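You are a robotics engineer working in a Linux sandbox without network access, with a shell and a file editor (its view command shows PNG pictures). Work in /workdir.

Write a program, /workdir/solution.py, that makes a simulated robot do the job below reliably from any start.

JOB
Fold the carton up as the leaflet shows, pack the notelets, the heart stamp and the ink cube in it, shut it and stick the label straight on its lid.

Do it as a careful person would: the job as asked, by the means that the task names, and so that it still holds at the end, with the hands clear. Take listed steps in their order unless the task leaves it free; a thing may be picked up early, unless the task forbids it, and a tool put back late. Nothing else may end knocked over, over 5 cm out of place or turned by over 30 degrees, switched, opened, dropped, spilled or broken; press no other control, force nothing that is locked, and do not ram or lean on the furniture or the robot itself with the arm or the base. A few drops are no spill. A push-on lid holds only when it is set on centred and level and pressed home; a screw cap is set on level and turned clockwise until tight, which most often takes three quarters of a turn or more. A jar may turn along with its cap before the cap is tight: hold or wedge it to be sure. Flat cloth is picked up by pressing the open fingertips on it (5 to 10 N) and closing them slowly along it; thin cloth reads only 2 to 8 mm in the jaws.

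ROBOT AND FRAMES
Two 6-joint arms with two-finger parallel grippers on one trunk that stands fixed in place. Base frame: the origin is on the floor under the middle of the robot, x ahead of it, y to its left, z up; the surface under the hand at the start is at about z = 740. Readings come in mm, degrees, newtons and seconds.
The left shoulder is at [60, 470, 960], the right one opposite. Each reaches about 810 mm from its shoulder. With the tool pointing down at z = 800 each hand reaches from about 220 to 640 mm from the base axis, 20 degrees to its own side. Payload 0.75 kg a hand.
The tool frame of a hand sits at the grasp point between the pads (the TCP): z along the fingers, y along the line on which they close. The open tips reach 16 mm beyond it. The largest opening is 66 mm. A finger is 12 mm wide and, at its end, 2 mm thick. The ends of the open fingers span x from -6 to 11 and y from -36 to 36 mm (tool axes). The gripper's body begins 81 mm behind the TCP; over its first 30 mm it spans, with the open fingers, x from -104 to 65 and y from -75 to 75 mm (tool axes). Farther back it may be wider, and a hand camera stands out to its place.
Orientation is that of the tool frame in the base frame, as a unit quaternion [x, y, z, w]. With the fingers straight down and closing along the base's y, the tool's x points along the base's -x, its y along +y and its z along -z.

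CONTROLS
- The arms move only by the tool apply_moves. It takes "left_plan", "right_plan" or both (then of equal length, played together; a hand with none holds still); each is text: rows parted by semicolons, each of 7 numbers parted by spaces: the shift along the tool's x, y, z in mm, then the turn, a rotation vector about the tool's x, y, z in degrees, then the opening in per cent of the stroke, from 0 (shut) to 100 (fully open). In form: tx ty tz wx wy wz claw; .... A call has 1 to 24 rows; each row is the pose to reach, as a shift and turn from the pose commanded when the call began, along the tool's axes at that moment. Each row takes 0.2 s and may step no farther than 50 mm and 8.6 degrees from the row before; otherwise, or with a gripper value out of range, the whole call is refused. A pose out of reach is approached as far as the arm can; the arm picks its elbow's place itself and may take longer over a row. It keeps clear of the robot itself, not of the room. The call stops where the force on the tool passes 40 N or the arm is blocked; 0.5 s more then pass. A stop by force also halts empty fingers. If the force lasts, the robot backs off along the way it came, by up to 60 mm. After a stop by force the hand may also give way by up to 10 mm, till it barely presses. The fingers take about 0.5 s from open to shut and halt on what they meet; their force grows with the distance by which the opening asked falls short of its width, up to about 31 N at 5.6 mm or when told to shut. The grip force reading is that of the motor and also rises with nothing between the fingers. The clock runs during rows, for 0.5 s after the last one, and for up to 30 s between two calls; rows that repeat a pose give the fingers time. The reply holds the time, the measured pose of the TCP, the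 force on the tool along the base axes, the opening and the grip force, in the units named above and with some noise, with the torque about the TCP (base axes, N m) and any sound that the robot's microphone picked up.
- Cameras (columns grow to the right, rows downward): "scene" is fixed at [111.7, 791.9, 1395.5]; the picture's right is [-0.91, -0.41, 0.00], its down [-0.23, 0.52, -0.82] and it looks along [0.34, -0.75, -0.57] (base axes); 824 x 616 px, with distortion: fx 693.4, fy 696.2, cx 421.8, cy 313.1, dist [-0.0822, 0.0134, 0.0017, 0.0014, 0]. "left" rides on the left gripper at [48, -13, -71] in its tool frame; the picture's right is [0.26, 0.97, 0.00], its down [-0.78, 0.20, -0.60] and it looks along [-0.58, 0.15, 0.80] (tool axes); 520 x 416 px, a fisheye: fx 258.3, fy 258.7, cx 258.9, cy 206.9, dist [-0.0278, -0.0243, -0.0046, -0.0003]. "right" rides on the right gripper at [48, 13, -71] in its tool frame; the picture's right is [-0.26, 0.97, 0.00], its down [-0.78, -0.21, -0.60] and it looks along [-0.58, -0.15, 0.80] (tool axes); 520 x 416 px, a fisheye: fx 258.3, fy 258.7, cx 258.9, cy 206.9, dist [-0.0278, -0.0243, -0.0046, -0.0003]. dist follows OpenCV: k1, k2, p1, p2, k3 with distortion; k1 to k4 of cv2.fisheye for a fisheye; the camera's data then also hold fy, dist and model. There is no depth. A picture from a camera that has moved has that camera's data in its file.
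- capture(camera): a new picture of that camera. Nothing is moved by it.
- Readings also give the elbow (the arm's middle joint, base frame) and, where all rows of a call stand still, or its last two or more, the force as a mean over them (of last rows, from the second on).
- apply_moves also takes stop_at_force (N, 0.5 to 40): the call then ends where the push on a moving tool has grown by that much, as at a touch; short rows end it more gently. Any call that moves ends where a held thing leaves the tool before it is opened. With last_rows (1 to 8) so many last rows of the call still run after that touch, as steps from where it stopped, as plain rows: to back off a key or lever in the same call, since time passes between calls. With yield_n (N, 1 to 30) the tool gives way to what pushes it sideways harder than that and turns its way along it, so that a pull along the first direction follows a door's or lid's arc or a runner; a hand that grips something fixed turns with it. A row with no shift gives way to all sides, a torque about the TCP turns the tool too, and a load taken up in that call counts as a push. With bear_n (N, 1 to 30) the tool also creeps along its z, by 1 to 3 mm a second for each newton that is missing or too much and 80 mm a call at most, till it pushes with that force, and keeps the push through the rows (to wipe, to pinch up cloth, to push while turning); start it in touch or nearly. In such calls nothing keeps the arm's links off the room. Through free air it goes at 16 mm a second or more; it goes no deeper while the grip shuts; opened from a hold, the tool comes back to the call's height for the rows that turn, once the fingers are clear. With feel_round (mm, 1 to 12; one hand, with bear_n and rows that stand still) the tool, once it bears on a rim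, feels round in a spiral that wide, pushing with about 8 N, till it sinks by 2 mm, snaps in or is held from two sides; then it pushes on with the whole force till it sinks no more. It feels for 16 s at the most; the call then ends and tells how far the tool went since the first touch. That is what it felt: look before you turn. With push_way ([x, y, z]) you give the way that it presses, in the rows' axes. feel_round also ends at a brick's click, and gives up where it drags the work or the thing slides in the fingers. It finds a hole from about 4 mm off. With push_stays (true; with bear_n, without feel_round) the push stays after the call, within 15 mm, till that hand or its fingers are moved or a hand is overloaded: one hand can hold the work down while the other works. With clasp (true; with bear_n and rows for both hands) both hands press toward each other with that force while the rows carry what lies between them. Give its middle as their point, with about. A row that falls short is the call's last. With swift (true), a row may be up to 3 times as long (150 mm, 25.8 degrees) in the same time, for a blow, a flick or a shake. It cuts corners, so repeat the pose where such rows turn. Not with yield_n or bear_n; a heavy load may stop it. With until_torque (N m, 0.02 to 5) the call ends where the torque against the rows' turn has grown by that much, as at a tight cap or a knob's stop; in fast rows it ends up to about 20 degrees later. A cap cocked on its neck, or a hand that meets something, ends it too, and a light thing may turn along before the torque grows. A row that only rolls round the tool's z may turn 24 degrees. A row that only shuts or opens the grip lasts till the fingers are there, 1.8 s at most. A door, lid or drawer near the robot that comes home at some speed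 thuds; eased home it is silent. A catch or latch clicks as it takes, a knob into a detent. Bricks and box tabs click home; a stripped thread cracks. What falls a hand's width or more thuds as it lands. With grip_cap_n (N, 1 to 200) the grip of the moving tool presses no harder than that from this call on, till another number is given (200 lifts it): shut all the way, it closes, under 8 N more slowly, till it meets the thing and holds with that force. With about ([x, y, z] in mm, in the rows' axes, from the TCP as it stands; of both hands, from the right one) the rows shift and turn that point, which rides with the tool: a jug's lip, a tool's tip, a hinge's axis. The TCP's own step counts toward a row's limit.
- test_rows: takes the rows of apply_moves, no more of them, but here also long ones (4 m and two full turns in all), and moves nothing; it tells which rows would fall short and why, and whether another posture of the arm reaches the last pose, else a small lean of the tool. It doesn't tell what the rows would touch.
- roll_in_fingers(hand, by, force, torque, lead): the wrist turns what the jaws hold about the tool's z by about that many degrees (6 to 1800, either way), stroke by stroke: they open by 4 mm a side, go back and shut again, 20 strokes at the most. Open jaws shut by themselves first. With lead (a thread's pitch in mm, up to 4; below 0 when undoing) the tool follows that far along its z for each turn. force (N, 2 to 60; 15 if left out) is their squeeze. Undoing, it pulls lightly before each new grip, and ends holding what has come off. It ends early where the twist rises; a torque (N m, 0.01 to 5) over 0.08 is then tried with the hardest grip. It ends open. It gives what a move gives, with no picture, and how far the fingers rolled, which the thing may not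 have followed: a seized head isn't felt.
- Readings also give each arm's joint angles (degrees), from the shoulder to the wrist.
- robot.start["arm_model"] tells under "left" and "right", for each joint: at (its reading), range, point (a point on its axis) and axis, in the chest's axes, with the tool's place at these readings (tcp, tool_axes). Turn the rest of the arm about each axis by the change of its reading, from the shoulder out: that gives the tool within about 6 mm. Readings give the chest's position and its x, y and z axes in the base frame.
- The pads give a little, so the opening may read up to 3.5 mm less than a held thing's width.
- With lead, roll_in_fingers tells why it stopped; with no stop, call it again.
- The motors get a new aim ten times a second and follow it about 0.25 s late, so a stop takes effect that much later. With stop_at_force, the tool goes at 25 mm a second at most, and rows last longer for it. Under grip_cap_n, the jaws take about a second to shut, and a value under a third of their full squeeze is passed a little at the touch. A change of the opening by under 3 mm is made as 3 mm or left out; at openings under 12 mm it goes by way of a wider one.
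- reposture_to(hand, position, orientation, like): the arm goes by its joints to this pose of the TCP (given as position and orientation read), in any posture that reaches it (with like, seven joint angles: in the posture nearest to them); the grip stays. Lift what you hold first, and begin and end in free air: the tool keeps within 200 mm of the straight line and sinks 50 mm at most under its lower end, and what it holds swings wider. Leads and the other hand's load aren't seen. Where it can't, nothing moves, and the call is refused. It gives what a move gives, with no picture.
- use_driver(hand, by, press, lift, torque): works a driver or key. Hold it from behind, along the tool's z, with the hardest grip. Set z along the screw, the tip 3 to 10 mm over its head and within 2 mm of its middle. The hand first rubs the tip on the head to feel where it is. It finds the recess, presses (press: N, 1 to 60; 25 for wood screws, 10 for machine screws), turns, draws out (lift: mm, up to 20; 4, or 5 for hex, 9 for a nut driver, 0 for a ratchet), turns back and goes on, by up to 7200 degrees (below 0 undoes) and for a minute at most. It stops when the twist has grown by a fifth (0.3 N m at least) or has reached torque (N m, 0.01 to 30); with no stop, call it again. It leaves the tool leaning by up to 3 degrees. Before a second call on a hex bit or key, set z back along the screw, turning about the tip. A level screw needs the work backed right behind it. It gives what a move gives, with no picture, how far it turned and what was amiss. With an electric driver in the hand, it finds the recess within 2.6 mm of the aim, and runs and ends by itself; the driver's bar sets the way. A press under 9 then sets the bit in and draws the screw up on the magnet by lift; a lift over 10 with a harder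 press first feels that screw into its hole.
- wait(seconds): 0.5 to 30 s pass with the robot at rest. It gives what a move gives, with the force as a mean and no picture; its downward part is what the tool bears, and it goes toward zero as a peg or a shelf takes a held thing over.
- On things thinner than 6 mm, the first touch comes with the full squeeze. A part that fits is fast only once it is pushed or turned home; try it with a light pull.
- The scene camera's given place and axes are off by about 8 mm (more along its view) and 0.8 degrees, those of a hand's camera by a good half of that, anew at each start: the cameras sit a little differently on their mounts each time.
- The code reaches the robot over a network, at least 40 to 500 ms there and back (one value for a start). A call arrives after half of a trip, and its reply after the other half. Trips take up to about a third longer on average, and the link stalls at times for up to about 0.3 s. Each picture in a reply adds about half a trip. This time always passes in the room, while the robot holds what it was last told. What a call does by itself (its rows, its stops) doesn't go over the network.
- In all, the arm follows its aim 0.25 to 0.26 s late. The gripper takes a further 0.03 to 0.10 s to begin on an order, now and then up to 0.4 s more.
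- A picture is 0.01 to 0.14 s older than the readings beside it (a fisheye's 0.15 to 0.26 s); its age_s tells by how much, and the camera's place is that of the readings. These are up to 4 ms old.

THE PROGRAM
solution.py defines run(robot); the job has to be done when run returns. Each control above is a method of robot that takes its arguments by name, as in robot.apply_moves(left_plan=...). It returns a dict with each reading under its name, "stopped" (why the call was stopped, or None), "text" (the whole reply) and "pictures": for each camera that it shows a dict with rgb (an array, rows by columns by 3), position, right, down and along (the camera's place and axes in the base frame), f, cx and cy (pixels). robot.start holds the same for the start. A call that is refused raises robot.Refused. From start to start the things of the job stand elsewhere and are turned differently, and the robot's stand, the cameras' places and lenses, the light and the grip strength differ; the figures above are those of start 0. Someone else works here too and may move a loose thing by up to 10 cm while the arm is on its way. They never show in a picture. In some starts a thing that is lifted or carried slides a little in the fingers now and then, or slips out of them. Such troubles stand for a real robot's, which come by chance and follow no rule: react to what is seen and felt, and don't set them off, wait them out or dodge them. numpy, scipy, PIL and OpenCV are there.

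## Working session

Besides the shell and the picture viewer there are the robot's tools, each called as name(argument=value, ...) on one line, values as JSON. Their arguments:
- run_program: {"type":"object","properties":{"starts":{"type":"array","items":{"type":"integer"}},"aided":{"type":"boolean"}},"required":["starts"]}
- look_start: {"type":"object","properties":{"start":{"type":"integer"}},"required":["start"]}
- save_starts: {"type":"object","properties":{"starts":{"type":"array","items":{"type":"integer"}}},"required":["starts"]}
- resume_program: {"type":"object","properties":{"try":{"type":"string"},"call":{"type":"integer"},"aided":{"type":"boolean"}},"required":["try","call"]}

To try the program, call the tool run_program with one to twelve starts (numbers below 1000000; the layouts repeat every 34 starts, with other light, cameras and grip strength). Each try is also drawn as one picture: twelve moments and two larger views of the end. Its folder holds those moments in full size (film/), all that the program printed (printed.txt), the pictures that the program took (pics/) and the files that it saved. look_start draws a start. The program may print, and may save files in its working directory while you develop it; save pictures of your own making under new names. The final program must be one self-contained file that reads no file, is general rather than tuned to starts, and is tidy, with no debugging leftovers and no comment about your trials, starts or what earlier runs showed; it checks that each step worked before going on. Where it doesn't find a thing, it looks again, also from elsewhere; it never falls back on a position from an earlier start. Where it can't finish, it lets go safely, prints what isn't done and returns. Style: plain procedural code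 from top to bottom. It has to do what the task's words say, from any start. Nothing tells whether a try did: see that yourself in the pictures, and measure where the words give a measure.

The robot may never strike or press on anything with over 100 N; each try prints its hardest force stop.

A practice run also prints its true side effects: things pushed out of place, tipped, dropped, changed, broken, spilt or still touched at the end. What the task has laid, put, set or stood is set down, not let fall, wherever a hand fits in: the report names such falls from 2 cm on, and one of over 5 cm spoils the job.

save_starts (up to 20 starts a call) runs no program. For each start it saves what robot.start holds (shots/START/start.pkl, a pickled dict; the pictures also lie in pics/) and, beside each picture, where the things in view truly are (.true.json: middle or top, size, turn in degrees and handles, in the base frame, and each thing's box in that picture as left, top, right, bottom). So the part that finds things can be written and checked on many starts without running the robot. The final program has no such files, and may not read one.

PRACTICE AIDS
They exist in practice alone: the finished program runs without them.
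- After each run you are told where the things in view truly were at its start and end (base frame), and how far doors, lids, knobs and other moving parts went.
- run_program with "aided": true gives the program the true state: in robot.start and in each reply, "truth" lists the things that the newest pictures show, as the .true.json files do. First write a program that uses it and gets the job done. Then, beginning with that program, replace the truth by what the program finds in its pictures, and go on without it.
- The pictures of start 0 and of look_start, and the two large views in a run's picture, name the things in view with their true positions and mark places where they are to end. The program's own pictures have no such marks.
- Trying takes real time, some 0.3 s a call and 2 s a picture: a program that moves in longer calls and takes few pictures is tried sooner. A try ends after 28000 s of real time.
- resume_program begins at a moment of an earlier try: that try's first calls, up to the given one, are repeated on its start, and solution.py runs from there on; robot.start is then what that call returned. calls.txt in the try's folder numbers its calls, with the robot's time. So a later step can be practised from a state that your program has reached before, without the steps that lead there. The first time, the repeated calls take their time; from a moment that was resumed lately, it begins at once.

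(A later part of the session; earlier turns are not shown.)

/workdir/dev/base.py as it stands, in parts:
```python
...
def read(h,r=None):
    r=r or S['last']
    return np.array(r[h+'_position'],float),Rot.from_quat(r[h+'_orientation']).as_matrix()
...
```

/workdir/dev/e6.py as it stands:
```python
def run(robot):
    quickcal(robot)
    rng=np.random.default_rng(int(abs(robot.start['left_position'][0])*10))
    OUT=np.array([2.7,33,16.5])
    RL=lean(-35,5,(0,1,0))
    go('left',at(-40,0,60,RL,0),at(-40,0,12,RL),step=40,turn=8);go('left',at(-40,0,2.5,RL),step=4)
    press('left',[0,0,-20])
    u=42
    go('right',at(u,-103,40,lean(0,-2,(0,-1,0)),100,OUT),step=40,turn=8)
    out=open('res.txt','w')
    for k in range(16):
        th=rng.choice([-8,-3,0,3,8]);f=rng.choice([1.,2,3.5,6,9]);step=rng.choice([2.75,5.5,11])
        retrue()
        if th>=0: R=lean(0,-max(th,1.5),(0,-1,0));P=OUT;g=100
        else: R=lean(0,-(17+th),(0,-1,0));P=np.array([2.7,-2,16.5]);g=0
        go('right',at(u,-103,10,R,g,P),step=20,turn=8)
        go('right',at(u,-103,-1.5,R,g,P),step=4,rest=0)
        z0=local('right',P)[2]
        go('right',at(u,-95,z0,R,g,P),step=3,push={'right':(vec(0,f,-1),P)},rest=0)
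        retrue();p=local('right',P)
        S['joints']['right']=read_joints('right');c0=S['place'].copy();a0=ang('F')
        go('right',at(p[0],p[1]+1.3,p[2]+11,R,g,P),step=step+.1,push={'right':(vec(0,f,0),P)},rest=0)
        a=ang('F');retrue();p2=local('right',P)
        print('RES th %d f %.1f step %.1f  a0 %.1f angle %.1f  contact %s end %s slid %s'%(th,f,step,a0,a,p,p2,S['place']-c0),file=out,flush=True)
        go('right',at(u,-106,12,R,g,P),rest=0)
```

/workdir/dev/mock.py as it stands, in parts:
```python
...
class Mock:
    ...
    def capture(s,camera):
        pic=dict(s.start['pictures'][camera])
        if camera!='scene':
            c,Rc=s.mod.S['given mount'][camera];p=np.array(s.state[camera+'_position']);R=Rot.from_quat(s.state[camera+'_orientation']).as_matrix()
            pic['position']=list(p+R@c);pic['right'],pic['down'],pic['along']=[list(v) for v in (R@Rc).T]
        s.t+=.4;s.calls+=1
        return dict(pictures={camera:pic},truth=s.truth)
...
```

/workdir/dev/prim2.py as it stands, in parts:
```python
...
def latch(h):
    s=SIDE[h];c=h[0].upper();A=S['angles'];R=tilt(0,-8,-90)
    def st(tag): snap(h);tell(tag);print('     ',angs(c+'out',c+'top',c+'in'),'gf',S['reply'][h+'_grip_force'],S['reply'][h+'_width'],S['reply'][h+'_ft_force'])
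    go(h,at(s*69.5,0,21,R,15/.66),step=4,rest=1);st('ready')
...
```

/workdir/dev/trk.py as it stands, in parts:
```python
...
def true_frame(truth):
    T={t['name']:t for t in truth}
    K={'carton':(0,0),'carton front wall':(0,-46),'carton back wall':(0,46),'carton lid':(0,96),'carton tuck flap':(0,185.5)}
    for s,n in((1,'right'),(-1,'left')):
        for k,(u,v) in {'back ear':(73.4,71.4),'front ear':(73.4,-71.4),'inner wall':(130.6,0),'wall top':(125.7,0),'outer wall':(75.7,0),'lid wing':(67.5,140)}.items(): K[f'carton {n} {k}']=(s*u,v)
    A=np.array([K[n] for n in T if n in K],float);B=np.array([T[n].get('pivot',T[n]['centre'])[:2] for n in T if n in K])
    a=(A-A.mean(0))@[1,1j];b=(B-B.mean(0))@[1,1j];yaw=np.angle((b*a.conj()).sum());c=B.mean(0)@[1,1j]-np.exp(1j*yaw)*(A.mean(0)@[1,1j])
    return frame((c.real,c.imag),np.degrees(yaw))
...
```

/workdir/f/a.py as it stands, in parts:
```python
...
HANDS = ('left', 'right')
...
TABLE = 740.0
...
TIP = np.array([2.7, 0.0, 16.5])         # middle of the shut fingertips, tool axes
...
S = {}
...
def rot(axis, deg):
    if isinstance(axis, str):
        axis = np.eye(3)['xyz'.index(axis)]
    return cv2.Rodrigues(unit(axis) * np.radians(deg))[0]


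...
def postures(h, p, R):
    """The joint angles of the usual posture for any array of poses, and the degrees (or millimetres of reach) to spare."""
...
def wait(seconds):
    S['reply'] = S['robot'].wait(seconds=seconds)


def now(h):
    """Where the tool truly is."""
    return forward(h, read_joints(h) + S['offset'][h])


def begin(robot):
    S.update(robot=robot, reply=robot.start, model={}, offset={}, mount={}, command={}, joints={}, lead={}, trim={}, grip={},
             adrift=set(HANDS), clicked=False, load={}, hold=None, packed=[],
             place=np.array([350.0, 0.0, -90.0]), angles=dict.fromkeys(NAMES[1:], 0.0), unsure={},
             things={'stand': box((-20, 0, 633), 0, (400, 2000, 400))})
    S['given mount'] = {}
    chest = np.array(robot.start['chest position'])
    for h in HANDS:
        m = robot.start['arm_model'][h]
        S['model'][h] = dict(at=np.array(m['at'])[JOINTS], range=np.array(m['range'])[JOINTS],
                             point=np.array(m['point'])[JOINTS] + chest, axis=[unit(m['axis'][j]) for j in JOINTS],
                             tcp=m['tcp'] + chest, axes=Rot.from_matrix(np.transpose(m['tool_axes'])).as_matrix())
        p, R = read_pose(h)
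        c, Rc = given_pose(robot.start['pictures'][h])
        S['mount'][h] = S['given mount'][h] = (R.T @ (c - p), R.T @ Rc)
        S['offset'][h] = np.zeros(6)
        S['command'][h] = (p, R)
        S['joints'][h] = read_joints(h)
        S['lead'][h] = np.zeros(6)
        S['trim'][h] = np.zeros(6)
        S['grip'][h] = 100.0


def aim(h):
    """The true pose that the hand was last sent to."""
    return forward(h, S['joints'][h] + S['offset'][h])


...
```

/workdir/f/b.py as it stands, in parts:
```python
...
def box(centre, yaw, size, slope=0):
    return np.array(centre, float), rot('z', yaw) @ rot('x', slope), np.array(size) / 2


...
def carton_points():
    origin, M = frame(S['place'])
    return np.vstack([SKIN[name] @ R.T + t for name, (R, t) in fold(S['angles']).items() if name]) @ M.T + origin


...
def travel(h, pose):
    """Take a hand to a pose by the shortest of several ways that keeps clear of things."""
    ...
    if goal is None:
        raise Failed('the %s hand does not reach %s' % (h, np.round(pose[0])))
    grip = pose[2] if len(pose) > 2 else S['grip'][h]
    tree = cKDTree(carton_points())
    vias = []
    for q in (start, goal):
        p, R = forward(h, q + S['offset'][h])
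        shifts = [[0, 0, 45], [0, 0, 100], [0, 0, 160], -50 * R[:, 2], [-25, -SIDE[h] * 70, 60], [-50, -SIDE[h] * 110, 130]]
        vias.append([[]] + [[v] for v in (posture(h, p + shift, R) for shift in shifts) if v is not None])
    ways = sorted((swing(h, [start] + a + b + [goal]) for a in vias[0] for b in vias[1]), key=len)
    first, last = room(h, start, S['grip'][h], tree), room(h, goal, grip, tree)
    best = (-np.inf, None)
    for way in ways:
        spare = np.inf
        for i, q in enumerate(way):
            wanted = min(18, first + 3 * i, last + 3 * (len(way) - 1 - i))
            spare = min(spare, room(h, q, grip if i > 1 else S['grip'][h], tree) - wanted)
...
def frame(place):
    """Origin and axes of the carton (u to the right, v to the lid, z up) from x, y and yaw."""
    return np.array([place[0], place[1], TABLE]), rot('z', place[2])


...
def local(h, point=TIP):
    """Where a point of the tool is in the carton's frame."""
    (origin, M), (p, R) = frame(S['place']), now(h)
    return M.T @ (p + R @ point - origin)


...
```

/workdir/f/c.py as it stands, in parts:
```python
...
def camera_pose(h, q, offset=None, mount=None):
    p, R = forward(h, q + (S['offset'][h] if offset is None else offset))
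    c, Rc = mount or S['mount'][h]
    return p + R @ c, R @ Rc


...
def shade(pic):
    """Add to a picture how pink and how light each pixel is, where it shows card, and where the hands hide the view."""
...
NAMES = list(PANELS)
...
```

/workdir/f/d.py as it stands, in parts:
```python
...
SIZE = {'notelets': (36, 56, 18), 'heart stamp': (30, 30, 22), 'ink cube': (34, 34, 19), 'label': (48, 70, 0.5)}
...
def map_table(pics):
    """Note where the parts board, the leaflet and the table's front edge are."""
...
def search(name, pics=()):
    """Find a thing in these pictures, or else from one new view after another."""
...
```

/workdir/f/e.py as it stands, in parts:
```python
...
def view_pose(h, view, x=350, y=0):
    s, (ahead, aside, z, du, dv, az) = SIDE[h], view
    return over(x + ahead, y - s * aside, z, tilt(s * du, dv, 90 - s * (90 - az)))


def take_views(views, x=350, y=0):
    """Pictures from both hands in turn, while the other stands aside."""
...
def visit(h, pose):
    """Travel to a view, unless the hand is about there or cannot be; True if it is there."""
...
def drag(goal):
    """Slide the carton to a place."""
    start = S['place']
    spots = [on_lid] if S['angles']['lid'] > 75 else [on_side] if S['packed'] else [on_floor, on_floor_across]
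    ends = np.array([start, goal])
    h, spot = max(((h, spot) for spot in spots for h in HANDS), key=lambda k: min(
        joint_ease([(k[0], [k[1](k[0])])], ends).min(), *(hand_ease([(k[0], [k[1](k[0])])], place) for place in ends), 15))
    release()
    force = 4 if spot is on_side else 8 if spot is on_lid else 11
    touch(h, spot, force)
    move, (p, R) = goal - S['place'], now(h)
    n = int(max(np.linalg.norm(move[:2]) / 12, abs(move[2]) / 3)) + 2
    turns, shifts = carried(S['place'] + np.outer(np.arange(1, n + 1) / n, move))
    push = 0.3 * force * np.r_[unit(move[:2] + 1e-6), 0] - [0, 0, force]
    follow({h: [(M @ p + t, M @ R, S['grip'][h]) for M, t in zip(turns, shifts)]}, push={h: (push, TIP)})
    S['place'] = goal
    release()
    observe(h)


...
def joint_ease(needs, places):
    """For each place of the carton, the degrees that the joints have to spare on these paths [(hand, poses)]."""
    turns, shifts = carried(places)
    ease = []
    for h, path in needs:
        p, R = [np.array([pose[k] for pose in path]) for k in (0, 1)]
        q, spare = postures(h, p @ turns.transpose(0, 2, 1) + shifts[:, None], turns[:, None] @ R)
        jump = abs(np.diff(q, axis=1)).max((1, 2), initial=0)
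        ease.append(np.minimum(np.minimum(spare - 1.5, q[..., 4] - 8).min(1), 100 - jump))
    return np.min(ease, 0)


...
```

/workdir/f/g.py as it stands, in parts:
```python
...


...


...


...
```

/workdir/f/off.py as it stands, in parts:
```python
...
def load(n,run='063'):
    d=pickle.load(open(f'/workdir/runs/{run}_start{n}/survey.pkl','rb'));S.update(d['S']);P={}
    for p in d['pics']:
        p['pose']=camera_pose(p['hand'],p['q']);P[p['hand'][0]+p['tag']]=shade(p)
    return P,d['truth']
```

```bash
        follow({h: [back(pose, 0, d - depth) for d in (1.5, 0)]}, push={h: ([0, 0, -14], TIP)})
        if S['clicked']:
            break
    press(h, [0, 0, 0])


def roll_side(h):
    prepare([h], lambda h: [roll_path(h)], on_base)
    S['unsure'] = {h + ' outer': (20, 95), h + ' inner': (-40, 100)}
    for _ in range(3):
        observe(h, front_view)
        outer, top, inner = angles_of(h + ' inner')
        if outer > 80 and top + inner > 150:
            S['angles'].update(dict.fromkeys(chain(h + ' inner'), 90))
            return
        path = roll_path(h)
        travel(h, path[0])
        go(h, path[1], step=15, rest=0)
        follow({h: path[2:]}, rest=0)
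        S['clicked'] = False
        for _ in range(3):
            if not S['clicked']:
                latch(h)
        send({h: [opened(S['command'][h], 40)] * 3})
        go(h, back(now(h), 55), rest=0)
        S['angles'].update(zip(chain(h + ' inner'), (90, 90, 90) if S['clicked'] else (60, 50, 50)))
    raise Failed('the %s inner wall does not click home' % h)


# ---------------------------------------------------------------- packing

SLOTS = {'left': (-26, 4), 'back': (26, 20.5), 'front': (26, -18.5)}
PADS = TIP - [0, 0, 7]


def view_thing(h, name):
    """Find a thing anew and look at it from close by."""
    if name not in S['things']:
        search(name)
    x, y, z = S['things'][name][0]
    for lean in (0, 15, 30):
        pose = over(x - 25, y, z - TABLE + 85, tilt(0, -lean, -90))
        if is_free(h, pose):
            travel(h, pose)
            spot_again(h, name)
            return
    raise Failed('the %s is out of reach' % name)


def slot_of(name):
    """The notelets lie on the left; of the two cubes, the one that is farther off goes to the back."""
    if name == 'notelets':
        return SLOTS['left']
    first = [other for other in S['packed'] if other not in (name, 'notelets')]
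    return SLOTS['front' if first else 'back']


def put_pose(name, style):
    return at(*slot_of(name), CARD + 12, tilt(0, -style[0], style[1]), (SIZE[name][0] + 8) / 0.66, PADS)


def take_pose(name, style):
    """A style is the hand's lean and its camera's side in the carton, and how the thing is turned there."""
    centre, R, half = S['things'][name]
    R = R @ rot('z', style[2]) @ tilt(0, -style[0], style[1])
    return centre + [0, 0, 12 - half[2]] - R @ PADS, R, 100


def grasp_cost(h, name, style):
    take, put = take_pose(name, style), put_pose(name, style)
    balls, inside = hand_at(h, take), hand_at(h, put)
    others = np.min([box_gap(balls[:, :3], *thing) for key, thing in S['things'].items() if key not in (name, 'board')], 0)
    walls = carton_points()
    walls = cKDTree(walls[walls[:, 2] > TABLE + 3])
    q, spare = postures(h, np.array([take[0], back(take, 0, 50)[0]]), np.array([take[1]] * 2))
    ease = min(spare.min() - 1.5, q[:, 4].min() - 8, (np.minimum(others, walls.query(balls[:, :3])[0]) - balls[:, 3]).min() - 2,
               (walls.query(inside[:, :3])[0] - inside[:, 3]).min())
    return 20 * np.exp(-max(ease, -30) / 3) + style[0] / 20 + abs(q[0] - postures(h, *put[:2])[0]).max() / 100


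def take(h, name):
    view_thing(h, name)
    turns = (0, 180) if name == 'notelets' else (0, 90, 180, 270)
    costs = {style: grasp_cost(h, name, style) for style in product(range(0, 36, 5), (-90, 90), turns)}
    style = arrange(costs, lambda style: [(h, [back(put_pose(name, style), 62), put_pose(name, style)])], costs.get)
    travel(h, back(take_pose(name, style), 0, 45))
    if spot_again(h, name) > 12:
        raise Failed('the %s has been moved' % name)
    style = min([style[:2] + (turn,) for turn in turns], key=lambda style: np.linalg.norm(take_pose(name, style)[1] - aim(h)[1]))
    pose = take_pose(name, style)
    go(h, back(pose, 0, 25), pose, step=15)
    settle(h, 1.5, 2)
    go(h, opened(pose, 0), rest=4, grip_cap_n=20)
    if not -5 < opening(h) - SIZE[name][0] < 3:
        raise Failed('the %s is not well between the fingers' % name)
    S['load'][h] = name, style, pose
    del S['things'][name]
    go(h, back(pose, 0, 40)[:2], step=15, rest=0)


def still_held(h, name):
    if opening(h) < SIZE[name][0] - 8 or S['reply'][h + '_grip_force'] < 5:
        del S['load'][h]
        raise Failed('the %s has slipped out of the fingers' % name)


def pack(name, h='right'):
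    release()
    visit(OTHER[h], parked(OTHER[h]))
    if h not in S['load']:
        take(h, name)
    still_held(h, name)
    style, size = S['load'][h][1], SIZE[name]
    for _ in range(3):
        travel(h, back(put_pose(name, style), 62)[:2])
        still_held(h, name)
        if observe(OTHER[h]) < 8:
            break
    pose = put_pose(name, style)
    go(h, back(pose, 62)[:2])
    settle(h, 1, 3)
    pose = (pose[0] - slid(h, name, style),) + pose[1:]
    go(h, back(pose, 50)[:2], pose[:2], step=12)
    still_held(h, name)
    go(h, pose, rest=2, grip_cap_n=200)
    del S['load'][h]
    go(h, back(pose, 65), step=15, rest=0)
    middle = at(*slot_of(name), 0, np.eye(3), point=np.zeros(3))[0][:2]
    spot, likeness = find_top(look(h), name, TABLE + CARD + size[2], middle - 45, middle + 45)
    if likeness < 0.65 or np.linalg.norm(spot[:2] - middle) > 15:
        raise Failed('the %s does not lie in its place in the carton' % name)
    S['packed'].append(name)


def slid(h, name, style):
    """How far the thing in the fingers sits to the side of where it was gripped."""
    p, R = now(h)
    top = p + R @ PADS + [0, 0, SIZE[name][2] - 12]
    spot, likeness = find_top(look(h), name, top[2], top[:2] - 40, top[:2] + 40)
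    shift = np.r_[spot[:2] - top[:2], 0]
    return shift - R[:, 1] * (shift @ R[:, 1]) if likeness > 0.65 and np.linalg.norm(shift) < 16 else np.zeros(3)


def pack_cubes():
    cubes = [name for name in ('heart stamp', 'ink cube') if name not in S['packed']]
    shoulder = S['model']['right']['point'][1]
    return sorted(cubes, key=lambda name: -np.linalg.norm(S['things'][name][0] - shoulder))


# ---------------------------------------------------------------- shutting the lid

def lid_way(angle):
    return np.array([np.sin(np.radians(angle)), -np.cos(np.radians(angle))])


def fork(h, mark):
    """The rear fingertip on the lid's outer face. A mark is the lid's angle, the touch's distance from its end, the lean and the opening."""
    lid, distance, lean, width = mark
    v, z = np.array([46, 51.75]) - 89.5 * lid_way(lid) + distance * lid_way(max(lid, lean)) + 0.8 * lid_way(max(lid, lean) + 90)
    return finger_at(SIDE[h] * 15, v, z, rot('x', lean) @ tilt(SIDE[h] * 12, 0, own(h)), [0, 1, 0], width)


def vee(h, mark):
    """One fingertip on the lid and one on the tuck flap. A mark is the two angles and the two distances from their crease."""
    lid, tuck, a, b = mark
    d = a * lid_way(lid) + 0.8 * lid_way(lid + 90) - b * lid_way(lid + tuck - 180) - 0.8 * lid_way(lid + tuck - 270)
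    return fork(h, (lid, a, np.degrees(np.arctan2(d[1], d[0])), np.linalg.norm(d)))


def shut_paths(h):
    """The way to behind the lid, on to where the tuck flap is folded under, down into the carton, and the last push."""
    lid = min(S['angles']['lid'], -14)
    p, R, grip = fork(h, (lid, 16, 2, 66))
    start = (p + frame(S['place'])[1] @ [0, 9, 0], R, grip)
    return [[back(start, 0, 65), start],
            sweep(fork, h, [(lid, 16, 2, 66), (-12, 16, 0, 66), (16, 12, -12, 66), (16, 12, -31, 66)], 6.5) + [fork(h, (16, 12, -31, 36))] * 2
            + sweep(vee, h, [(16, 60, 12, 29), (17, 95, 20, 27), (18, 126, 28, 27)], 9.5),
            sweep(vee, h, [(18, 126, 28, 27), (42, 126, 28, 27), (60, 124, 29, 26), (67, 118, 31, 25), (73, 108, 34, 21)], 4.5),
            sweep(fork, h, [(73, 34, 20, 34), (76, 35, 18, 50)], 6) + sweep(fork, h, [(76, 35, 18, 50), (91, 35, 15, 50)], 3.2)]


def shut_lid():
    if S['angles']['lid'] < 20:
        h = prepare(HANDS, lambda h: [sum(shut_paths(h), [])[::2]], on_side)
        S['unsure'] = {'lid': (-55, 0), 'tuck': (35, 90)}
        observe(h)
        behind, under, down, home = shut_paths(h)
        travel(h, behind[0])
        go(h, behind[1], step=18, rest=0)
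        follow({h: under})
        S['angles'].update(lid=18, tuck=126)
        release()
        follow({h: down}, rest=0)
        follow({h: home}, rest=2, push={h: ([0, 0, -6], TIP)})
        wait(3)
        S['angles'].update(lid=90, tuck=90)
        press(h, [0, 0, 2])
        follow({h: [back(now(h), 0, z) + (S['grip'][h],) for z in (5, 12, 30, 60)]}, rest=0)
    S['unsure'] = {'lid': (25, 92)}
    for h in HANDS:
        observe(h)
        if S['angles']['lid'] > 77:
            S['angles'].update(lid=90, tuck=90)
            return
    raise Failed('the lid does not stay shut')


# ---------------------------------------------------------------- the label

LID_TOP, LABEL_SPOT, HANGS = 50.5, (22, 0), 57   # the label stands out of the fingers by HANGS
LABEL_STYLES = list(product((55, 62), (0, -12, 12, -24, 24, -32), (180, 0)))


def jaw(site, mark):
    """The lower fingertip at a mark (along the label, up, opening). A site is an origin, the label's axes and a style: slope, slant, camera side."""
    (origin, M, (slope, slant, side)), (along, up, width) = site, mark
    R = M @ rot('x', 90 - slope) @ rot('y', -slant) @ tilt(0, 0, side)
    return origin + M @ [0, along, up] - R @ pad(R, -M[:, 1], width), R, width / 0.66


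def feeder_site(style):
    centre, M, _ = S['things']['label']
    return centre - 35 * M[:, 1], M, style


def lid_site(style, aside=0):
    origin, M = frame(S['place'])
    return origin + M @ [LABEL_SPOT[0] + aside, LABEL_SPOT[1] + 35, LID_TOP], M, style


def lay_pose(site, mark):
    """The label's far end at the site while the fingers sink; a mark is the slope of the label's chord and the length that stands out."""
    chord = mark[1] * (1 - np.radians(min(site[2][0] - mark[0], 42)) ** 2 / 10)
    return jaw(site, (-chord * np.cos(np.radians(mark[0])), chord * np.sin(np.radians(mark[0])), 0))


def free_pose(site, hangs, up, width):
    """The upper finger presses the label's near end on, so that the lower one can open away from its glue."""
    along = 25 - 0.945 * hangs - width * np.sin(np.radians(98))
    return jaw(site[:2] + ((98,) + site[2][1:],), (along, up - width * np.cos(np.radians(98)), width))


def lay_path(style):
    site = lid_site(style)
    return [back(lay_pose(site, (style[0], HANGS)), 0, 40), lay_pose(site, (7, HANGS)), free_pose(site, HANGS, 0, 24), free_pose(site, HANGS, 30, 44)]


def peel_cost(h, style):
    path = [jaw(feeder_site(style), mark) for mark in [(-8, 35, 30), (-6, -7, 30), (10, 3, 0), (32, 80, 0)]]
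    balls = np.vstack([hand_at(h, pose) for pose in path])
    gaps = np.min([box_gap(balls[:, :3], *thing) for key, thing in S['things'].items() if key not in ('label', 'feeder')], 0) - balls[:, 3]
    ease = min(joint_ease([(h, path)], S['place'][None])[0], gaps.min() - 4)
    return 20 * np.exp(-max(ease, -30) / 3) + abs(style[1]) / 12 + (style[0] - 55) / 7


def peel_label(h):
    """Take the label by the end that hangs over the feeder's edge and peel it off."""
    view_thing(h, 'label')
    costs = {style: peel_cost(h, style) for style in LABEL_STYLES}
    style = arrange(costs, lambda style: [(h, lay_path(style))], costs.get)
    travel(h, jaw(feeder_site(style), (-8, 35, 30)))
    if spot_again(h, 'label') > 12:
        raise Failed('the label has been moved')
    site, before = feeder_site(style), S['things']['label'][0]
    go(h, jaw(site, (-8, 20, 30)), jaw(site, (-6, -7, 30)), step=15)
    settle(h, 0.8, 3)
    go(h, jaw(site, (4.5, -7, 30)), jaw(site, (10, 3, 30)), step=4)
    follow({h: [jaw(site, (10, 3, width)) for width in (24, 18, 12, 6, 0)]}, rest=3, grip_cap_n=200)
    go(h, *[jaw(site, mark) for mark in [(15, 20, 0), (27, 42, 0), (35, 65, 0), (30, 90, 0)]], step=6)
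    del S['things']['label']
    S['load'][h] = 'label', style, jaw(site, (10, 3, 0))


def label_in_hand(h, style):
    """Look at the held label with the other hand; returns the style that lays it straight, the fingers' place across it and its free length."""
    p, R = now(h)
    M = R @ (rot('y', -style[1]) @ tilt(0, 0, style[2])).T @ rot('x', -90)
    pic = look(OTHER[h])
    pic['pose'] = M.T @ (pic['pose'][0] - p - R @ TIP), M.T @ pic['pose'][1]
    spot, likeness = find_top(pic, 'label', 0, (-60, -40), (60, 85))
    turn = (spot[3] + 180) % 360 - 180
    if likeness < 0.6 or abs(turn) > 30:
        return None
    aside, along, _ = -rot('z', -turn) @ spot[:3]
    return (style[0], style[1] + turn, style[2]), aside, 35 - along


def stick_label(h='left'):
    watcher = OTHER[h]
    if h not in S['load']:
        peel_label(h)
    style = S['load'][h][1]
    visit(watcher, at(200, 50, 110, tilt(22, 8, 10), 100))
    for _ in range(3):
        travel(h, lay_path(style)[0])
        if observe(watcher, None) < 8:
            break
    held = label_in_hand(h, style)
    if held is None and any(spot_thing(look(k), 'label') for k in HANDS):
        del S['load'][h]
        raise Failed('the label has stayed on the feeder')
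    style, aside, hangs = held or (style, 0, HANGS)
    site = lid_site(style, aside)
    go(h, back(lay_pose(site, (style[0], hangs)), 0, 25), back(lay_pose(site, (style[0], hangs)), 0, 5), step=10)
    settle(h, 0.7, 3)
    del S['load'][h]
    follow({h: sweep(lay_pose, site, [(style[0] + 4, hangs), (7, hangs)], 3.5)})
    follow({h: [jaw(site, (-0.945 * hangs, 6.5, width)) for width in (5, 12, 18, 24)]})
    go(h, free_pose(site, hangs, 3, 24), rest=0, turn=5)
    pushing = {h: ([0, 0, -8], pad(aim(h)[1], site[1][:, 1], 24))}
    follow({h: [free_pose(site, hangs, 0, width) for width in (24, 24, 24, 24, 28, 32, 36, 40, 44)]}, push=pushing, rest=2)
    go(h, free_pose(site, hangs, 8, 44), step=4, rest=0)
    go(h, free_pose(site, hangs, 40, 44), step=10, rest=0)


def on_label(v, up, width, side):
    return at(LABEL_SPOT[0], LABEL_SPOT[1] + v, LID_TOP - 1.6 + 0.04 * v + up, tilt(0, -8, side), width / 0.66)


def smooth_label():
    """Press the label on all over and check how it lies."""
    h, side = arrange(list(product(HANDS, (-90, 90))), lambda way: [(way[0], [on_label(v, 0, 38, way[1]) for v in (28, -28)])])
    observe(OTHER[h])
    travel(h, on_label(28, 30, 13, side))
    for width, v in product((13, 38), (28, 14, 0, -14, -28)):
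        go(h, back(aim(h), 0, 7), on_label(v, 7, width, side), on_label(v, 1, width, side), step=15, rest=0)
        follow({h: [on_label(v, 0, width, side)] * 3}, push={h: ([0, 0, -6], TIP)}, rest=0)
    go(h, on_label(-28, 8, 38, side), on_label(-28, 70, 66, side), rest=0)
    observe(h, front_view)
    origin, M = frame(S['place'])
    spot, likeness = find_top(look(h), 'label', TABLE + LID_TOP, origin[:2] - 110, origin[:2] + 110)
    if likeness < 0.7:
        raise Failed('the label is not seen on the lid')
    turn = (spot[3] - S['place'][2] + 180) % 360 - 180
    if abs(turn) > 5:
        print('The label sits %.0f degrees askew.' % abs(turn))


# ---------------------------------------------------------------- the job

def back_off():
    """Open the hands that carry nothing and draw both clear of the carton."""
    for h in HANDS:
        if not (S['hold'] and S['hold'][0] == h) and now(h)[0][2] < TABLE + 210:
            press(h, [0, 0, 0])
            pose = now(h) + (S['grip'][h] if h in S['load'] else min(100, opening(h) / 0.66 + 30),)
            follow({h: [pose] * 3})
            for away in (back(pose, 35, 15), back(pose, 0, 40)):
                if posture(h, *away[:2]) is not None:
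                    go(h, away, step=12, rest=0)
                    break
    release()


def insist(step, *arguments):
    """Do a step; after a mishap, back off, look again and begin it anew."""
    for attempt in range(5):
        try:
            if attempt:
                back_off()
                if step is not survey:
                    observe('right' if 'left' in S['load'] else 'left')
            step(*arguments)
            S['unsure'] = {}
            return
        except (Failed, S['robot'].Refused) as trouble:
            print('Trouble:', trouble)
    raise Failed('five attempts have failed')


def withdraw():
    """Put back what a hand still carries and take both hands clear."""
    for h, (_, _, pose) in list(S['load'].items()):
        travel(h, back(pose, 0, 45)[:2])
        go(h, pose[:2], step=12)
        del S['load'][h]
        go(h, opened(pose, 66), back(opened(pose, 66), 0, 60), rest=2)
    back_off()
    for h in HANDS:
        visit(h, view_pose(h, ASIDE))


def pack_cube():
    pack(S['load']['right'][0] if S['load'] else pack_cubes()[0])


def run(robot):
    begin(robot)
    steps = [('finding the things', survey)]
    steps += [('raising the %s wall' % wall, raise_wall, wall) for wall in ('back', 'front')]
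    steps += [('setting the back wall upright', set_back_wall), ('setting the front wall upright', set_front_wall)]
    steps += [('folding in the %s %s ear' % key, fold_flap, '%s %s ear' % key) for key in product(HANDS, ('front', 'back'))]
    steps += [('raising the %s side' % h, raise_side, h) for h in ('right', 'left')]
    steps += [('rolling in the %s side' % h, roll_side, h) for h in ('left', 'right')]
    steps += [('folding the ' + name, fold_flap, name) for name in ('right wing', 'left wing', 'tuck')]
    steps += [('packing the notelets', pack, 'notelets'), ('packing the first cube', pack_cube), ('packing the second cube', pack_cube)]
    steps += [('shutting the lid', shut_lid), ('sticking the label on', stick_label), ('pressing the label down', smooth_label)]
    try:
        while steps:
            insist(*steps[0][1:])
            del steps[0]
    except Failed:
        print('Not done:', '; '.join(step[0] for step in steps))
    try:
        withdraw()
    except (Failed, robot.Refused) as trouble:
        print('The hands could not be taken clear:', trouble)
E
sed -i 's/^from functools import lru_cache/from functools import lru_cache\nfrom itertools import product/' a.py
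cat > t5.py <<'E'
exec(open('/workdir/f/off.py').read())
import types
begin(types.SimpleNamespace(start=pickle.load(open('/workdir/shots/11/start.pkl','rb'))))
rng=np.random.default_rng(0)
for h in HANDS:
    S['offset'][h]=rng.normal(size=6);e=[]
    for i in range(200):
        q=np.array([40,20,80,0,70,0])+rng.uniform(-1,1,6)*[40,30,50,120,50,160]
        e.append(abs(postures(h,*forward(h,q+S['offset'][h]))[0]-q).max())
    print(np.round(np.percentile(e,[50,90,100]),2).tolist())
E
python3 t5.py
```

```text
[0.07, 0.15, 0.45]
[0.07, 0.15, 0.47]
```

```bash
cd /workdir/f; cat > dbg.py <<'E'


# ---------------------------------------------------------------- development aids
import pickle, os, sys, time
np.set_printoptions(precision=1, suppress=True, linewidth=220)
MOCK = False; RESUME = None; STOP = 99; TRUE = {}; LOG = []; QUIET = False
def short(n): return ''.join(w[0] for w in n.split()) if ' ' in n else n[:2]
def long_name(n): return n[7:].replace(' wall top',' top').replace(' lid wing',' wing').replace(' wall','').replace(' flap','')
def true_place(truth):
    T={t['name']:t for t in truth or []}
    K={'carton':(0,0),'carton front wall':(0,-46),'carton back wall':(0,46),'carton left outer wall':(-75.7,0),'carton right outer wall':(75.7,0)}
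    N=[n for n in T if n in K]
    if 'carton' not in T and len(N)<2: return None
    if 'carton' in T and len(N)<3: return np.r_[T['carton']['centre'][:2],T['carton']['yaw']]
    A=np.array([K[n] for n in N],float);B=np.array([T[n].get('pivot',T[n]['centre'])[:2] for n in N])
    a=(A-A.mean(0))@[1,1j];b=(B-B.mean(0))@[1,1j];yaw=np.angle((b*a.conj()).sum())
    if 'carton' in T: yaw=np.radians(T['carton']['yaw']+np.clip((np.degrees(yaw)-T['carton']['yaw']+180)%360-180,-.5,.5))
    c=B.mean(0)@[1,1j]-np.exp(1j*yaw)*(A.mean(0)@[1,1j])
    return np.array([c.real,c.imag,np.degrees(yaw)])
class Spy:
    def __init__(s,robot): s.r=robot;s.start=robot.start;s.Refused=robot.Refused;s.n=0;s.truth=robot.start.get('truth');s.t=0
    def __getattr__(s,name):
        f=getattr(s.r,name)
        def g(**kw):
            r=f(**kw);s.n+=1;s.truth=r.get('truth');s.t=r.get('time',s.t)
            TRUE.update({t['name']:t for t in s.truth or []})
            if not MOCK and 'left_position' in r and S.get('offset'):
                old=S['reply'];S['reply']=r;o,M=frame(S['place'])
                say('   %d %s %s'%(s.n,[fr.f_code.co_name for fr in frames()][::-1][-3:],' '.join('%s%s e%s w%.1f g%.0f f%s'%(h[0],local(h),M.T@(now(h)[0]+now(h)[1]@TIP-aim(h)[0]-aim(h)[1]@TIP),opening(h),r[h+'_grip_force'],np.array(r[h+'_ft_force']).round()) for h in HANDS if local(h)[2]<100))+' '+' '.join('%s=%.0f'%(short(long_name(t['name'])),t['now']) for t in s.truth or [] if 'now' in t and t['name'].startswith('carton') and abs(t['now'])>3),False);S['reply']=old
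            for k in r:
                if not k.startswith(('left_','right_','chest','left joints','right joints')) and k not in('text','time','truth','pictures','taken','stops so far') and r[k]: say('   NOTE %d %s %s'%(s.n,k,str(r[k])[:150]),k!='heard' or r[k]!='click')
            return r
        return g
def frames():
    f=sys._getframe(2)
    while f:
        if f.f_code.co_name not in('g','send','follow','wrapped','<module>','insist','run','_run','<lambda>') and f.f_globals is globals(): yield f
        f=f.f_back
_print=print
def say(text,loud=True):
    if loud: _print(text)
    if not MOCK:
        with open('log.txt','a') as f: f.write(text+'\n')
def print(*a): say(' '.join(map(str,a)))
_track,_observe,_insist,_run,_spot_thing,_calibrate,_best_place,_drag,_look,_label_in_hand,_slid,_find_top=track,observe,insist,run,spot_thing,calibrate,best_place,drag,look,label_in_hand,slid,find_top
LAST={}
def track(pics,place,angles,unsure):
    fit=_track(pics,place,angles,unsure);LAST['q']=fit[2]
    pickle.dump(dict(pic={k:v for k,v in pics[0].items() if k not in('rgb','pink','light','card','hidden','small')},place=place,angles=angles,unsure=unsure,fit=fit,truth=S['robot'].truth),open('trk_%d.pkl'%S['robot'].n,'wb'))
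    return fit
def look(h):
    pic=_look(h);pic['n']=S['robot'].n;return pic
def observe(h,*a):
    if MOCK:
        view=a[0] if a else parked
        if view: visit(h,view(h))
        look(h);return 0
    try: return _observe(h,*a)
    finally:
        t=S['robot'].truth or [];p=true_place(t);T={long_name(x['name']):x['now'] for x in t if 'now' in x and x['name'].startswith('carton')}
        bad={k for k in T if k in S['angles'] and abs(T[k]-S['angles'][k])>7}
        e=None if p is None else S['place']-p
        say(' [%d] %s q%.2f %s e%s %s'%(S['robot'].n,h[0],LAST.get('q',0),S['place'].round().astype(int),e,' '.join('%s %.0f/%.0f'%(short(k),S['angles'][k],T.get(k,np.nan)) for k in NAMES if k in S['unsure'] or k in bad)),not QUIET or LAST.get('q',0)<.7 or bool(bad&set(S['unsure'])))
def spot_thing(pic,name,*a):
    ok=_spot_thing(pic,name,*a)
    if ok and name in TRUE: say('   spot %s %.2f e%s'%(name,LAST['like'],(S['things'][name][0]-TRUE[name]['centre'])),bool(a))
    elif not ok: say('   no %s %.2f [%d]'%(name,LAST['like'],pic['n']),bool(a))
    return ok
def find_top(pic,name,z,low,high):
    if MOCK: return np.r_[(np.array(low)+high)/2,z,S['place'][2]],.9
    r=_find_top(pic,name,z,low,high);LAST['like']=r[1];say('   top %s %s %.2f [%d] true %s'%(name,r[0],r[1],pic['n'],{k:TRUE[name].get(k) for k in('centre','yaw','tilt')} if name in TRUE else ''),False)
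    pickle.dump(dict(pic={k:v for k,v in pic.items() if k not in('rgb','pink','light','card','hidden','small')},args=(name,z,low,high),r=r),open('top_%d_%s.pkl'%(pic['n'],name[:3]),'wb'));return r
def calibrate(groups):
    r=_calibrate(groups);p=true_place(list(TRUE.values()))
    print('   cal',[len(g[1]) for g in groups],'misfit %.1f'%r[1],r[0],'e',None if p is None else r[0]-p);return r
def best_place(needs):
    r=_best_place(needs);LAST.setdefault('costs',[]).append(r[0]);return r
def drag(goal):
    print('   drag',S['place'].round(),'->',goal,'cost %.0f'%min(LAST['costs']));LAST['costs']=[];_drag(goal)
def label_in_hand(h,style):
    r=_label_in_hand(h,style) if not MOCK else (style,0,57);print('   in hand',style,r,'%.2f'%LAST.get('like',0));return r
def slid(h,name,style):
    r=_slid(h,name,style);print('   slid',style,r,'%.2f'%LAST.get('like',0));return r
COUNT=[0]
def insist(step,*a):
    k=COUNT[0];COUNT[0]+=1;R=S['robot']
    if RESUME and k<RESUME[1]: return
    if k>=STOP: raise SystemExit
    if not MOCK: pickle.dump(dict({key:v for key,v in S.items() if key not in('robot','reply','hold')},n=R.n,hold=S['hold'] and (S['hold'][0],S['hold'][1].__name__),reply={key:v for key,v in S['reply'].items() if key!='pictures'}),open('mark_%d.pkl'%k,'wb'))
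    t0=time.process_time();LAST['costs']=[];n0=R.n
    if not MOCK: print('#%d'%k,step.__name__,*a,'call',R.n,'t %.0f'%R.t)
    _insist(step,*a)
    if MOCK: print('#%d'%k,step.__name__,*a,'t %.0f'%R.t,'cpu %.0f'%(time.process_time()-t0),'cost %.0f'%min(LAST['costs'][-2:] or [0]),S['hold'] and S['hold'][0])
_begin=begin
def begin(robot):
    _begin(robot) if not RESUME else S.update(robot=robot)
    if RESUME:
        st=pickle.load(open('/workdir/runs/%s/mark_%d.pkl'%RESUME,'rb'));robot.n=st.pop('n');S.update(st)
        if S['hold']: S['hold']=(S['hold'][0],globals()[S['hold'][1]])
def run(robot):
    if MOCK: exec(open('/workdir/f/fake.py').read(),globals())
    try: _run(Spy(robot))
    except SystemExit: pass
    if not MOCK: print('end call',S['robot'].n,'t %.0f'%S['robot'].t)
E
cat > fake.py <<'E'
def survey():
    n=int(sys.argv[1]);T=pickle.load(open('/workdir/dev/truth.pkl','rb'))[n];f='/workdir/runs/063_start%d/survey.pkl'%n
    for h in HANDS: travel(h,view_pose(h,ASIDE))
    c=T['carton'];S['place']=np.r_[c['centre'][:2],c['yaw']]
    if os.path.exists(f):
        d=pickle.load(open(f,'rb'));keep=S['offset'],S['mount'];S['offset'],S['mount']=d['S']['offset'],d['S']['mount'];pics=[]
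        for p in d['pics'][:8]: p['pose']=camera_pose(p['hand'],p['q']);pics.append(shade(p))
        S['offset'],S['mount']=keep;map_table(pics)
    else:
        P=np.array([T[k]['centre'][:2] for k in('notelets','heart stamp','ink cube')]);d=P[2]-P[0]
        S['things']['board']=box((*P.mean(0),720),np.degrees(np.arctan2(d[1],d[0]))+90,(140,300,52))
        x=carton_points()[:,0].max()+25;S['table edge']=min(c['centre'][0]-85,250)
        S['things']['leaflet']=box(np.r_[x,0,TABLE]+rot('z',-90)@rot('x',54)@[0,150,-27],-90,(430,360,60),54)
    for k in SIZE: S['things'][k]=box(T[k]['centre'],T[k]['yaw'],SIZE[k])
    l=T['label'];S['things']['feeder']=box(np.r_[l['centre'][:2],TABLE+37.5]+rot('z',l['yaw'])@[0,48,0],l['yaw'],FEEDER)
    print('   views',len(take_views(LOW_VIEWS,np.clip(S['place'][0],320,400),np.clip(S['place'][1],-80,80))))
def look(h): wait(.5);S['robot'].capture(camera=h);return {}
def spot_again(h,name): look(h);return 0
def still_held(h,name): pass
def opening(h):
    f=sys._getframe(1)
    return {'pinch':56,'touch':5,'take':SIZE.get(f.f_locals.get('name'),[0])[0]}.get(f.f_code.co_name,S['reply'][h+'_width'])
_latch=latch
def latch(h): _latch(h);S['clicked']=True
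E
./b dbg.py 11 70
```

```text
   views 6
#0 survey t 37 cpu 1 cost 0 None
   drag [362.  33. -90.] -> [344. -56. -90.] cost 5
#1 raise_wall back t 110 cpu 2 cost 1 left
#2 raise_wall front t 164 cpu 1 cost 1 left
#3 set_back_wall t 193 cpu 0 cost 0 left
   drag [344. -56. -90.] -> [368. -40. -90.] cost 3
#4 set_front_wall t 239 cpu 1 cost 0 right
#5 fold_flap left front ear t 271 cpu 0 cost 0 right
   drag [368. -40. -90.] -> [356.   8. -90.] cost 4
#6 fold_flap left back ear t 326 cpu 1 cost 0 right
#7 fold_flap right front ear t 368 cpu 1 cost 0 left
#8 fold_flap right back ear t 396 cpu 0 cost 0 left
#9 raise_side right t 457 cpu 1 cost 0 left
#10 raise_side left t 521 cpu 1 cost 0 right
#11 roll_side left t 552 cpu 0 cost 0 right
#12 roll_side right t 606 cpu 1 cost 0 left
#13 fold_flap right wing t 659 cpu 1 cost 0 left
#14 fold_flap left wing t 704 cpu 1 cost 0 right
#15 fold_flap tuck t 727 cpu 0 cost 2 right
   slid (15, 90, 0) [-0.  0. -0.] 0.00
#16 pack notelets t 765 cpu 1 cost 0 None
   slid (15, 90, 270) [0. 0. 0.] 0.00
#17 pack_cube t 797 cpu 1 cost 0 None
   slid (0, 90, 0) [0. 0. 0.] 0.00
#18 pack_cube t 830 cpu 1 cost 0 None
#19 shut_lid t 879 cpu 1 cost 0 None
   drag [356.   8. -90.] -> [ 344.    8. -130.] cost 3
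   in hand (55, 0, 0) ((55, 0, 0), 0, 57) 0.00
#20 stick_label t 943 cpu 1 cost 0 None
#21 smooth_label t 990 cpu 0 cost 0 None
start 11 time 1007 calls 585
```

```bash
cd /workdir/f; cat > allmock <<'E'
cd /workdir/f; for n in ${@:-$(seq 0 33)}; do echo $n; done | xargs -P2 -I{} sh -c 'OMP_NUM_THREADS=1 OPENBLAS_NUM_THREADS=1 python3 ../dev/mock.py {} > /tmp/mock_{}.txt 2>&1'
python3 - ${@:-$(seq 0 33)} <<'P'
import sys,re
for n in sys.argv[1:]:
    L=open(f'/tmp/mock_{n}.txt').read().splitlines();out=[];k=0
    for l in L:
        if l.startswith('#'):
            k=int(l.split()[0][1:])+1;c=int(re.search(r'cost (\S+)',l)[1].replace('inf','999'))
            if c>5 and k<16 or c>5 and k==20: out.append('#%d:%d'%(k-1,c))
        elif 'TRAVEL' in l: out.append('#%d T%s'%(k,re.sub('[a-z]{4,} ?','',l[10:]).replace(' ','/')))
        elif 'Trouble' in l and (not out or l[9:40] not in out[-1]): out.append('#%d %s'%(k,l[9:90]))
        elif 'Error' in l or 'could not' in l: out.append(l)
    print(n,'drags',sum('drag ' in l for l in L),L[-1].split('time')[-1],' '.join(out)[:400])
P
E
chmod +x allmock; time ./allmock
```

```text
0 drags 4  973 calls 572 #16 T-0/13/0
1 drags 3  989 calls 578 
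2 drags 5  1021 calls 601 
3 drags 9  1141 calls 679 #14 T-2/118/-4
4 drags 4  988 calls 576 #18 T0/21/4
5 drags 12  1200 calls 720 #14 T0/75/-4
6 drags 6  1051 calls 625 #18 T0/21/4
7 drags 4  987 calls 584 #18 T0/21/4 #20 the left hand does not reach [303. 366. 844.] [ 32. -11. 159. -78.  11.   6.]
8 drags 5  1033 calls 596 
9 drags 3  976 calls 567 #18 T0/22/4
10 drags 7  1089 calls 639 #14 T-2/111/-4
11 drags 4  1007 calls 585 
12 drags 6  1082 calls 635 #14 T-2/118/-4 #18 T0/21/4
13 drags 9  1122 calls 663 #14 T0/85/-4
14 drags 4  993 calls 581 #14 T0/85/-4
15 drags 8  1093 calls 660 #1:6
16 drags 4  1004 calls 592 
17 drags 7  1111 calls 659 #1:6
18 drags 7  1060 calls 634 #18 T0/22/4
19 drags 5  1046 calls 618 
20 drags 11  1181 calls 708 #14 T0/75/-4
21 drags 3  992 calls 578 
22 drags 12  1198 calls 719 #6:11 #14 T-2/118/-4
23 drags 4  1003 calls 590 
24 drags 3  991 calls 575 
25 drags 4  1009 calls 590 
26 drags 5  1032 calls 594 #17 T0/19/-3 #18 T0/21/-3
27 drags 10  1150 calls 697 #14 T0/118/-4
28 drags 4  1005 calls 589 #18 T0/21/4
29 drags 5  1021 calls 600 
30 drags 5  995 calls 581 
31 drags 11  1160 calls 697 
32 drags 4  1005 calls 591 
33 drags 8  1114 calls 664 #1:6 #14 T-1/118/-4
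real	7m19.929s
user	13m14.633s
sys	0m9.869s
```

```bash
cd /workdir/f; python3 - <<'E'
s=open('e.py').read()
s=s.replace("""    spots = [on_lid] if S['angles']['lid'] > 75 else [on_side] if S['packed'] else [on_floor, on_floor_across]
""","""    spots = [on_floor, on_floor_across] if S['angles']['back'] < 20 else [on_floor]
    if min(S['angles']['left top'], S['angles']['right top']) > 80:
        spots = [on_lid] if S['angles']['lid'] > 75 else [on_side]
""")
open('e.py','w').write(s)
E
cat > t6.py <<'E'
exec(''.join(open('/workdir/f/'+f).read() for f in ('a.py','b.py','c.py','d.py','e.py','g.py')))
import types,pickle
np.set_printoptions(precision=0,suppress=True,linewidth=200)
begin(types.SimpleNamespace(start=pickle.load(open('/workdir/shots/11/start.pkl','rb'))))
T=pickle.load(open('/workdir/dev/truth.pkl','rb'))
for n in (7,16,30,23,17):
    l=T[n]['label'];S['things']['label']=box(l['centre'],l['yaw'],SIZE['label'])
    for st in sorted(LABEL_STYLES,key=lambda s:peel_cost('left',s))[:4]:
        path = [jaw(feeder_site(st), mark) for mark in [(-8, 35, 30), (-6, -7, 30), (32, 80, 0)]]
        print(n,st,'%.1f'%peel_cost('left',st),[postures('left',*p[:2])[0] for p in path])
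E
python3 t6.py; tail -12 /tmp/mock_7.txt | cut -c1-200
```

```text
7 (55, -12, 180) 1.0 [array([ 46., -13., 154., -65.,  33.,   3.]), array([ 45.,  -1., 156., -87.,  29.,  29.]), array([ 41., -16., 147., -52.,  36., -16.])]
7 (62, -12, 180) 2.0 [array([ 42., -12., 150., -48.,  34., -17.]), array([ 42.,  -2., 152., -67.,  27.,   4.]), array([ 38., -14., 142., -39.,  39., -32.])]
7 (55, 24, 0) 2.1 [array([ -3., -14., 159.,  80.,  32.,  -2.]), array([ -2.,  -0., 160., 105.,  32., -30.]), array([ -1., -17., 151.,  65.,  34.,  19.])]
7 (55, -24, 180) 2.2 [array([ 54.,  -4., 149., -62.,  48.,   9.]), array([ 54.,   6., 150., -73.,  43.,  24.]), array([ 49.,  -8., 142., -57.,  50.,  -4.])]
16 (55, 0, 180) 0.0 [array([ 50.,  -7., 147., -54.,  43.,  25.]), array([ 49.,   3., 149., -66.,  37.,  40.]), array([ 43., -12., 142., -48.,  46.,  10.])]
16 (55, -12, 180) 1.0 [array([ 52.,   1., 138., -46.,  56.,  22.]), array([ 51.,   9., 140., -52.,  49.,  31.]), array([ 46.,  -3., 134., -44.,  59.,  11.])]
16 (62, 0, 180) 1.0 [array([ 44.,  -8., 144., -42.,  40.,  10.]), array([ 43.,   1., 147., -53.,  33.,  23.]), array([ 38., -12., 139., -36.,  45.,  -4.])]
16 (55, 12, 180) 1.1 [array([ 45., -14., 155., -66.,  29.,  32.]), array([ 44.,  -2., 157., -93.,  26.,  61.]), array([ 37., -19., 149., -51.,  30.,   8.])]
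30 (55, 12, 0) 1.2 [array([-13., -19., 160.,  67.,  27.,   5.]), array([-13.,  -6., 162., 101.,  25., -32.]), array([ -9., -22., 152.,  50.,  30.,  27.])]
30 (55, -12, 180) 1.3 [array([ 25., -21., 161., -68.,  22., -10.]), array([  25.,   -7.,  163., -110.,   22.,   35.]), array([ 23., -23., 153., -48.,  26., -34.])]
30 (55, 24, 0) 2.0 [array([-25., -10., 156.,  67.,  43.,  -7.]), array([-25.,   2., 157.,  83.,  40., -27.]), array([-20., -14., 148.,  59.,  46.,   9.])]
30 (55, -24, 180) 2.1 [array([ 39., -12., 158., -71.,  40.,   5.]), array([ 39.,   1., 159., -89.,  38.,  29.]), array([ 35., -16., 150., -61.,  42., -11.])]
23 (55, 0, 180) 0.2 [array([ 54., -21., 160., -55.,  40.,  20.]), array([ 53.,  -8., 163., -75.,  33.,  44.]), array([ 44., -26., 154., -46.,  42.,  -0.])]
23 (55, -12, 180) 1.1 [array([ 58., -11., 152., -49.,  52.,  21.]), array([ 58.,  -0., 155., -59.,  44.,  35.]), array([ 51., -17., 147., -47.,  55.,   7.])]
23 (62, 0, 180) 1.1 [array([ 46., -22., 157., -42.,  37.,   1.]), array([ 45., -10., 160., -60.,  27.,  22.]), array([ 38., -26., 150., -33.,  42., -17.])]
23 (62, -12, 180) 2.0 [array([ 52., -12., 150., -41.,  50.,   7.]), array([ 51.,  -2., 152., -50.,  41.,  19.]), array([ 45., -17., 144., -38.,  55.,  -6.])]
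17 (55, 0, 180) 0.1 [array([ 64., -15., 155., -56.,  39.,  21.]), array([ 63.,  -4., 157., -74.,  33.,  42.]), array([ 56., -20., 149., -48.,  41.,   3.])]
17 (62, 0, 180) 1.0 [array([ 57., -16., 152., -43.,  37.,   3.]), array([ 57.,  -5., 155., -59.,  28.,  21.]), array([ 51., -20., 146., -34.,  41., -14.])]
17 (55, -12, 180) 1.1 [array([ 68.,  -6., 147., -50.,  52.,  20.]), array([ 68.,   4., 149., -58.,  45.,  33.]), array([ 62., -11., 142., -47.,  55.,   7.])]
17 (55, 12, 180) 1.4 [array([ 55., -23., 162., -66.,  23.,  21.]), array([  55.,   -8.,  165., -109.,   22.,   67.]), array([ 46., -28., 156., -43.,  25., -11.])]
   TRAVEL right spare 0 first 21 last 4
   slid (0, 90, 270) [-0. -0. -0.] 0.00
#18 pack_cube t 824 cpu 1 cost 0 None
   drag [368.   8. -90.] -> [356.   8. -80.] cost 3
#19 shut_lid t 895 cpu 1 cost 0 None
Trouble: the left hand does not reach [303. 366. 844.] [ 32. -11. 159. -78.  11.   6.]
Trouble: the left hand does not reach [303. 366. 844.] [ 32. -11. 159. -78.  11.   6.]
Trouble: the left hand does not reach [303. 366. 844.] [ 32. -11. 159. -78.  11.   6.]
Trouble: the left hand does not reach [303. 366. 844.] [ 32. -11. 159. -78.  11.   6.]
Trouble: the left hand does not reach [303. 366. 844.] [ 32. -11. 159. -78.  11.   6.]
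Not done: sticking the label on; pressing the label down
start 7 time 987 calls 584
```

```bash
cd /workdir/f; python3 - <<'E'
s=open('b.py').read()
s=s.replace("for shift in shifts) if v is not None])","for shift in shifts) if v is not None and v[4] > min(25, q[4] - 3)])")
open('b.py','w').write(s)
s=open('e.py').read()
s=s.replace("q[..., 4] - 8)","q[..., 4] / 2 - 4)")
open('e.py','w').write(s)
E
./b dbg.py 7 1; ./allmock 7 3 22 30
```

```text
start 7 time 1097 calls 647
7 drags 8  1097 calls 647 
3 drags 10  1170 calls 697 
22 drags 12  1172 calls 706 #6:11
30 drags 11  1171 calls 705 
```

```bash
cd /workdir/f; python3 - <<'E'
s=open('dbg.py').read()
s=s.replace("def print(*a): say(' '.join(map(str,a)))","""TROUBLES=[0,3]
def print(*a):
    say(' '.join(map(str,a)))
    if a[0]=='Trouble:' and not MOCK:
        TROUBLES[0]+=1
        if TROUBLES[0]>=TROUBLES[1]: raise SystemExit""")
s=s.replace("    t0=time.process_time();LAST['costs']=[];n0=R.n","    t0=time.process_time();LAST['costs']=[];n0=R.n;TROUBLES[0]=0")
open('dbg.py','w').write(s)
E
cat > b <<'E'
cd /workdir/f; cat a.py b.py c.py d.py e.py g.py dbg.py > ../solution.py; echo "$1" >> ../solution.py; python3 -m pyflakes ../solution.py 2>/dev/null | head; python3 -c "exec(open('/workdir/solution.py').read())"
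E
./b "STOP=7;TROUBLES[1]=2"
```

```text
(no output)
```

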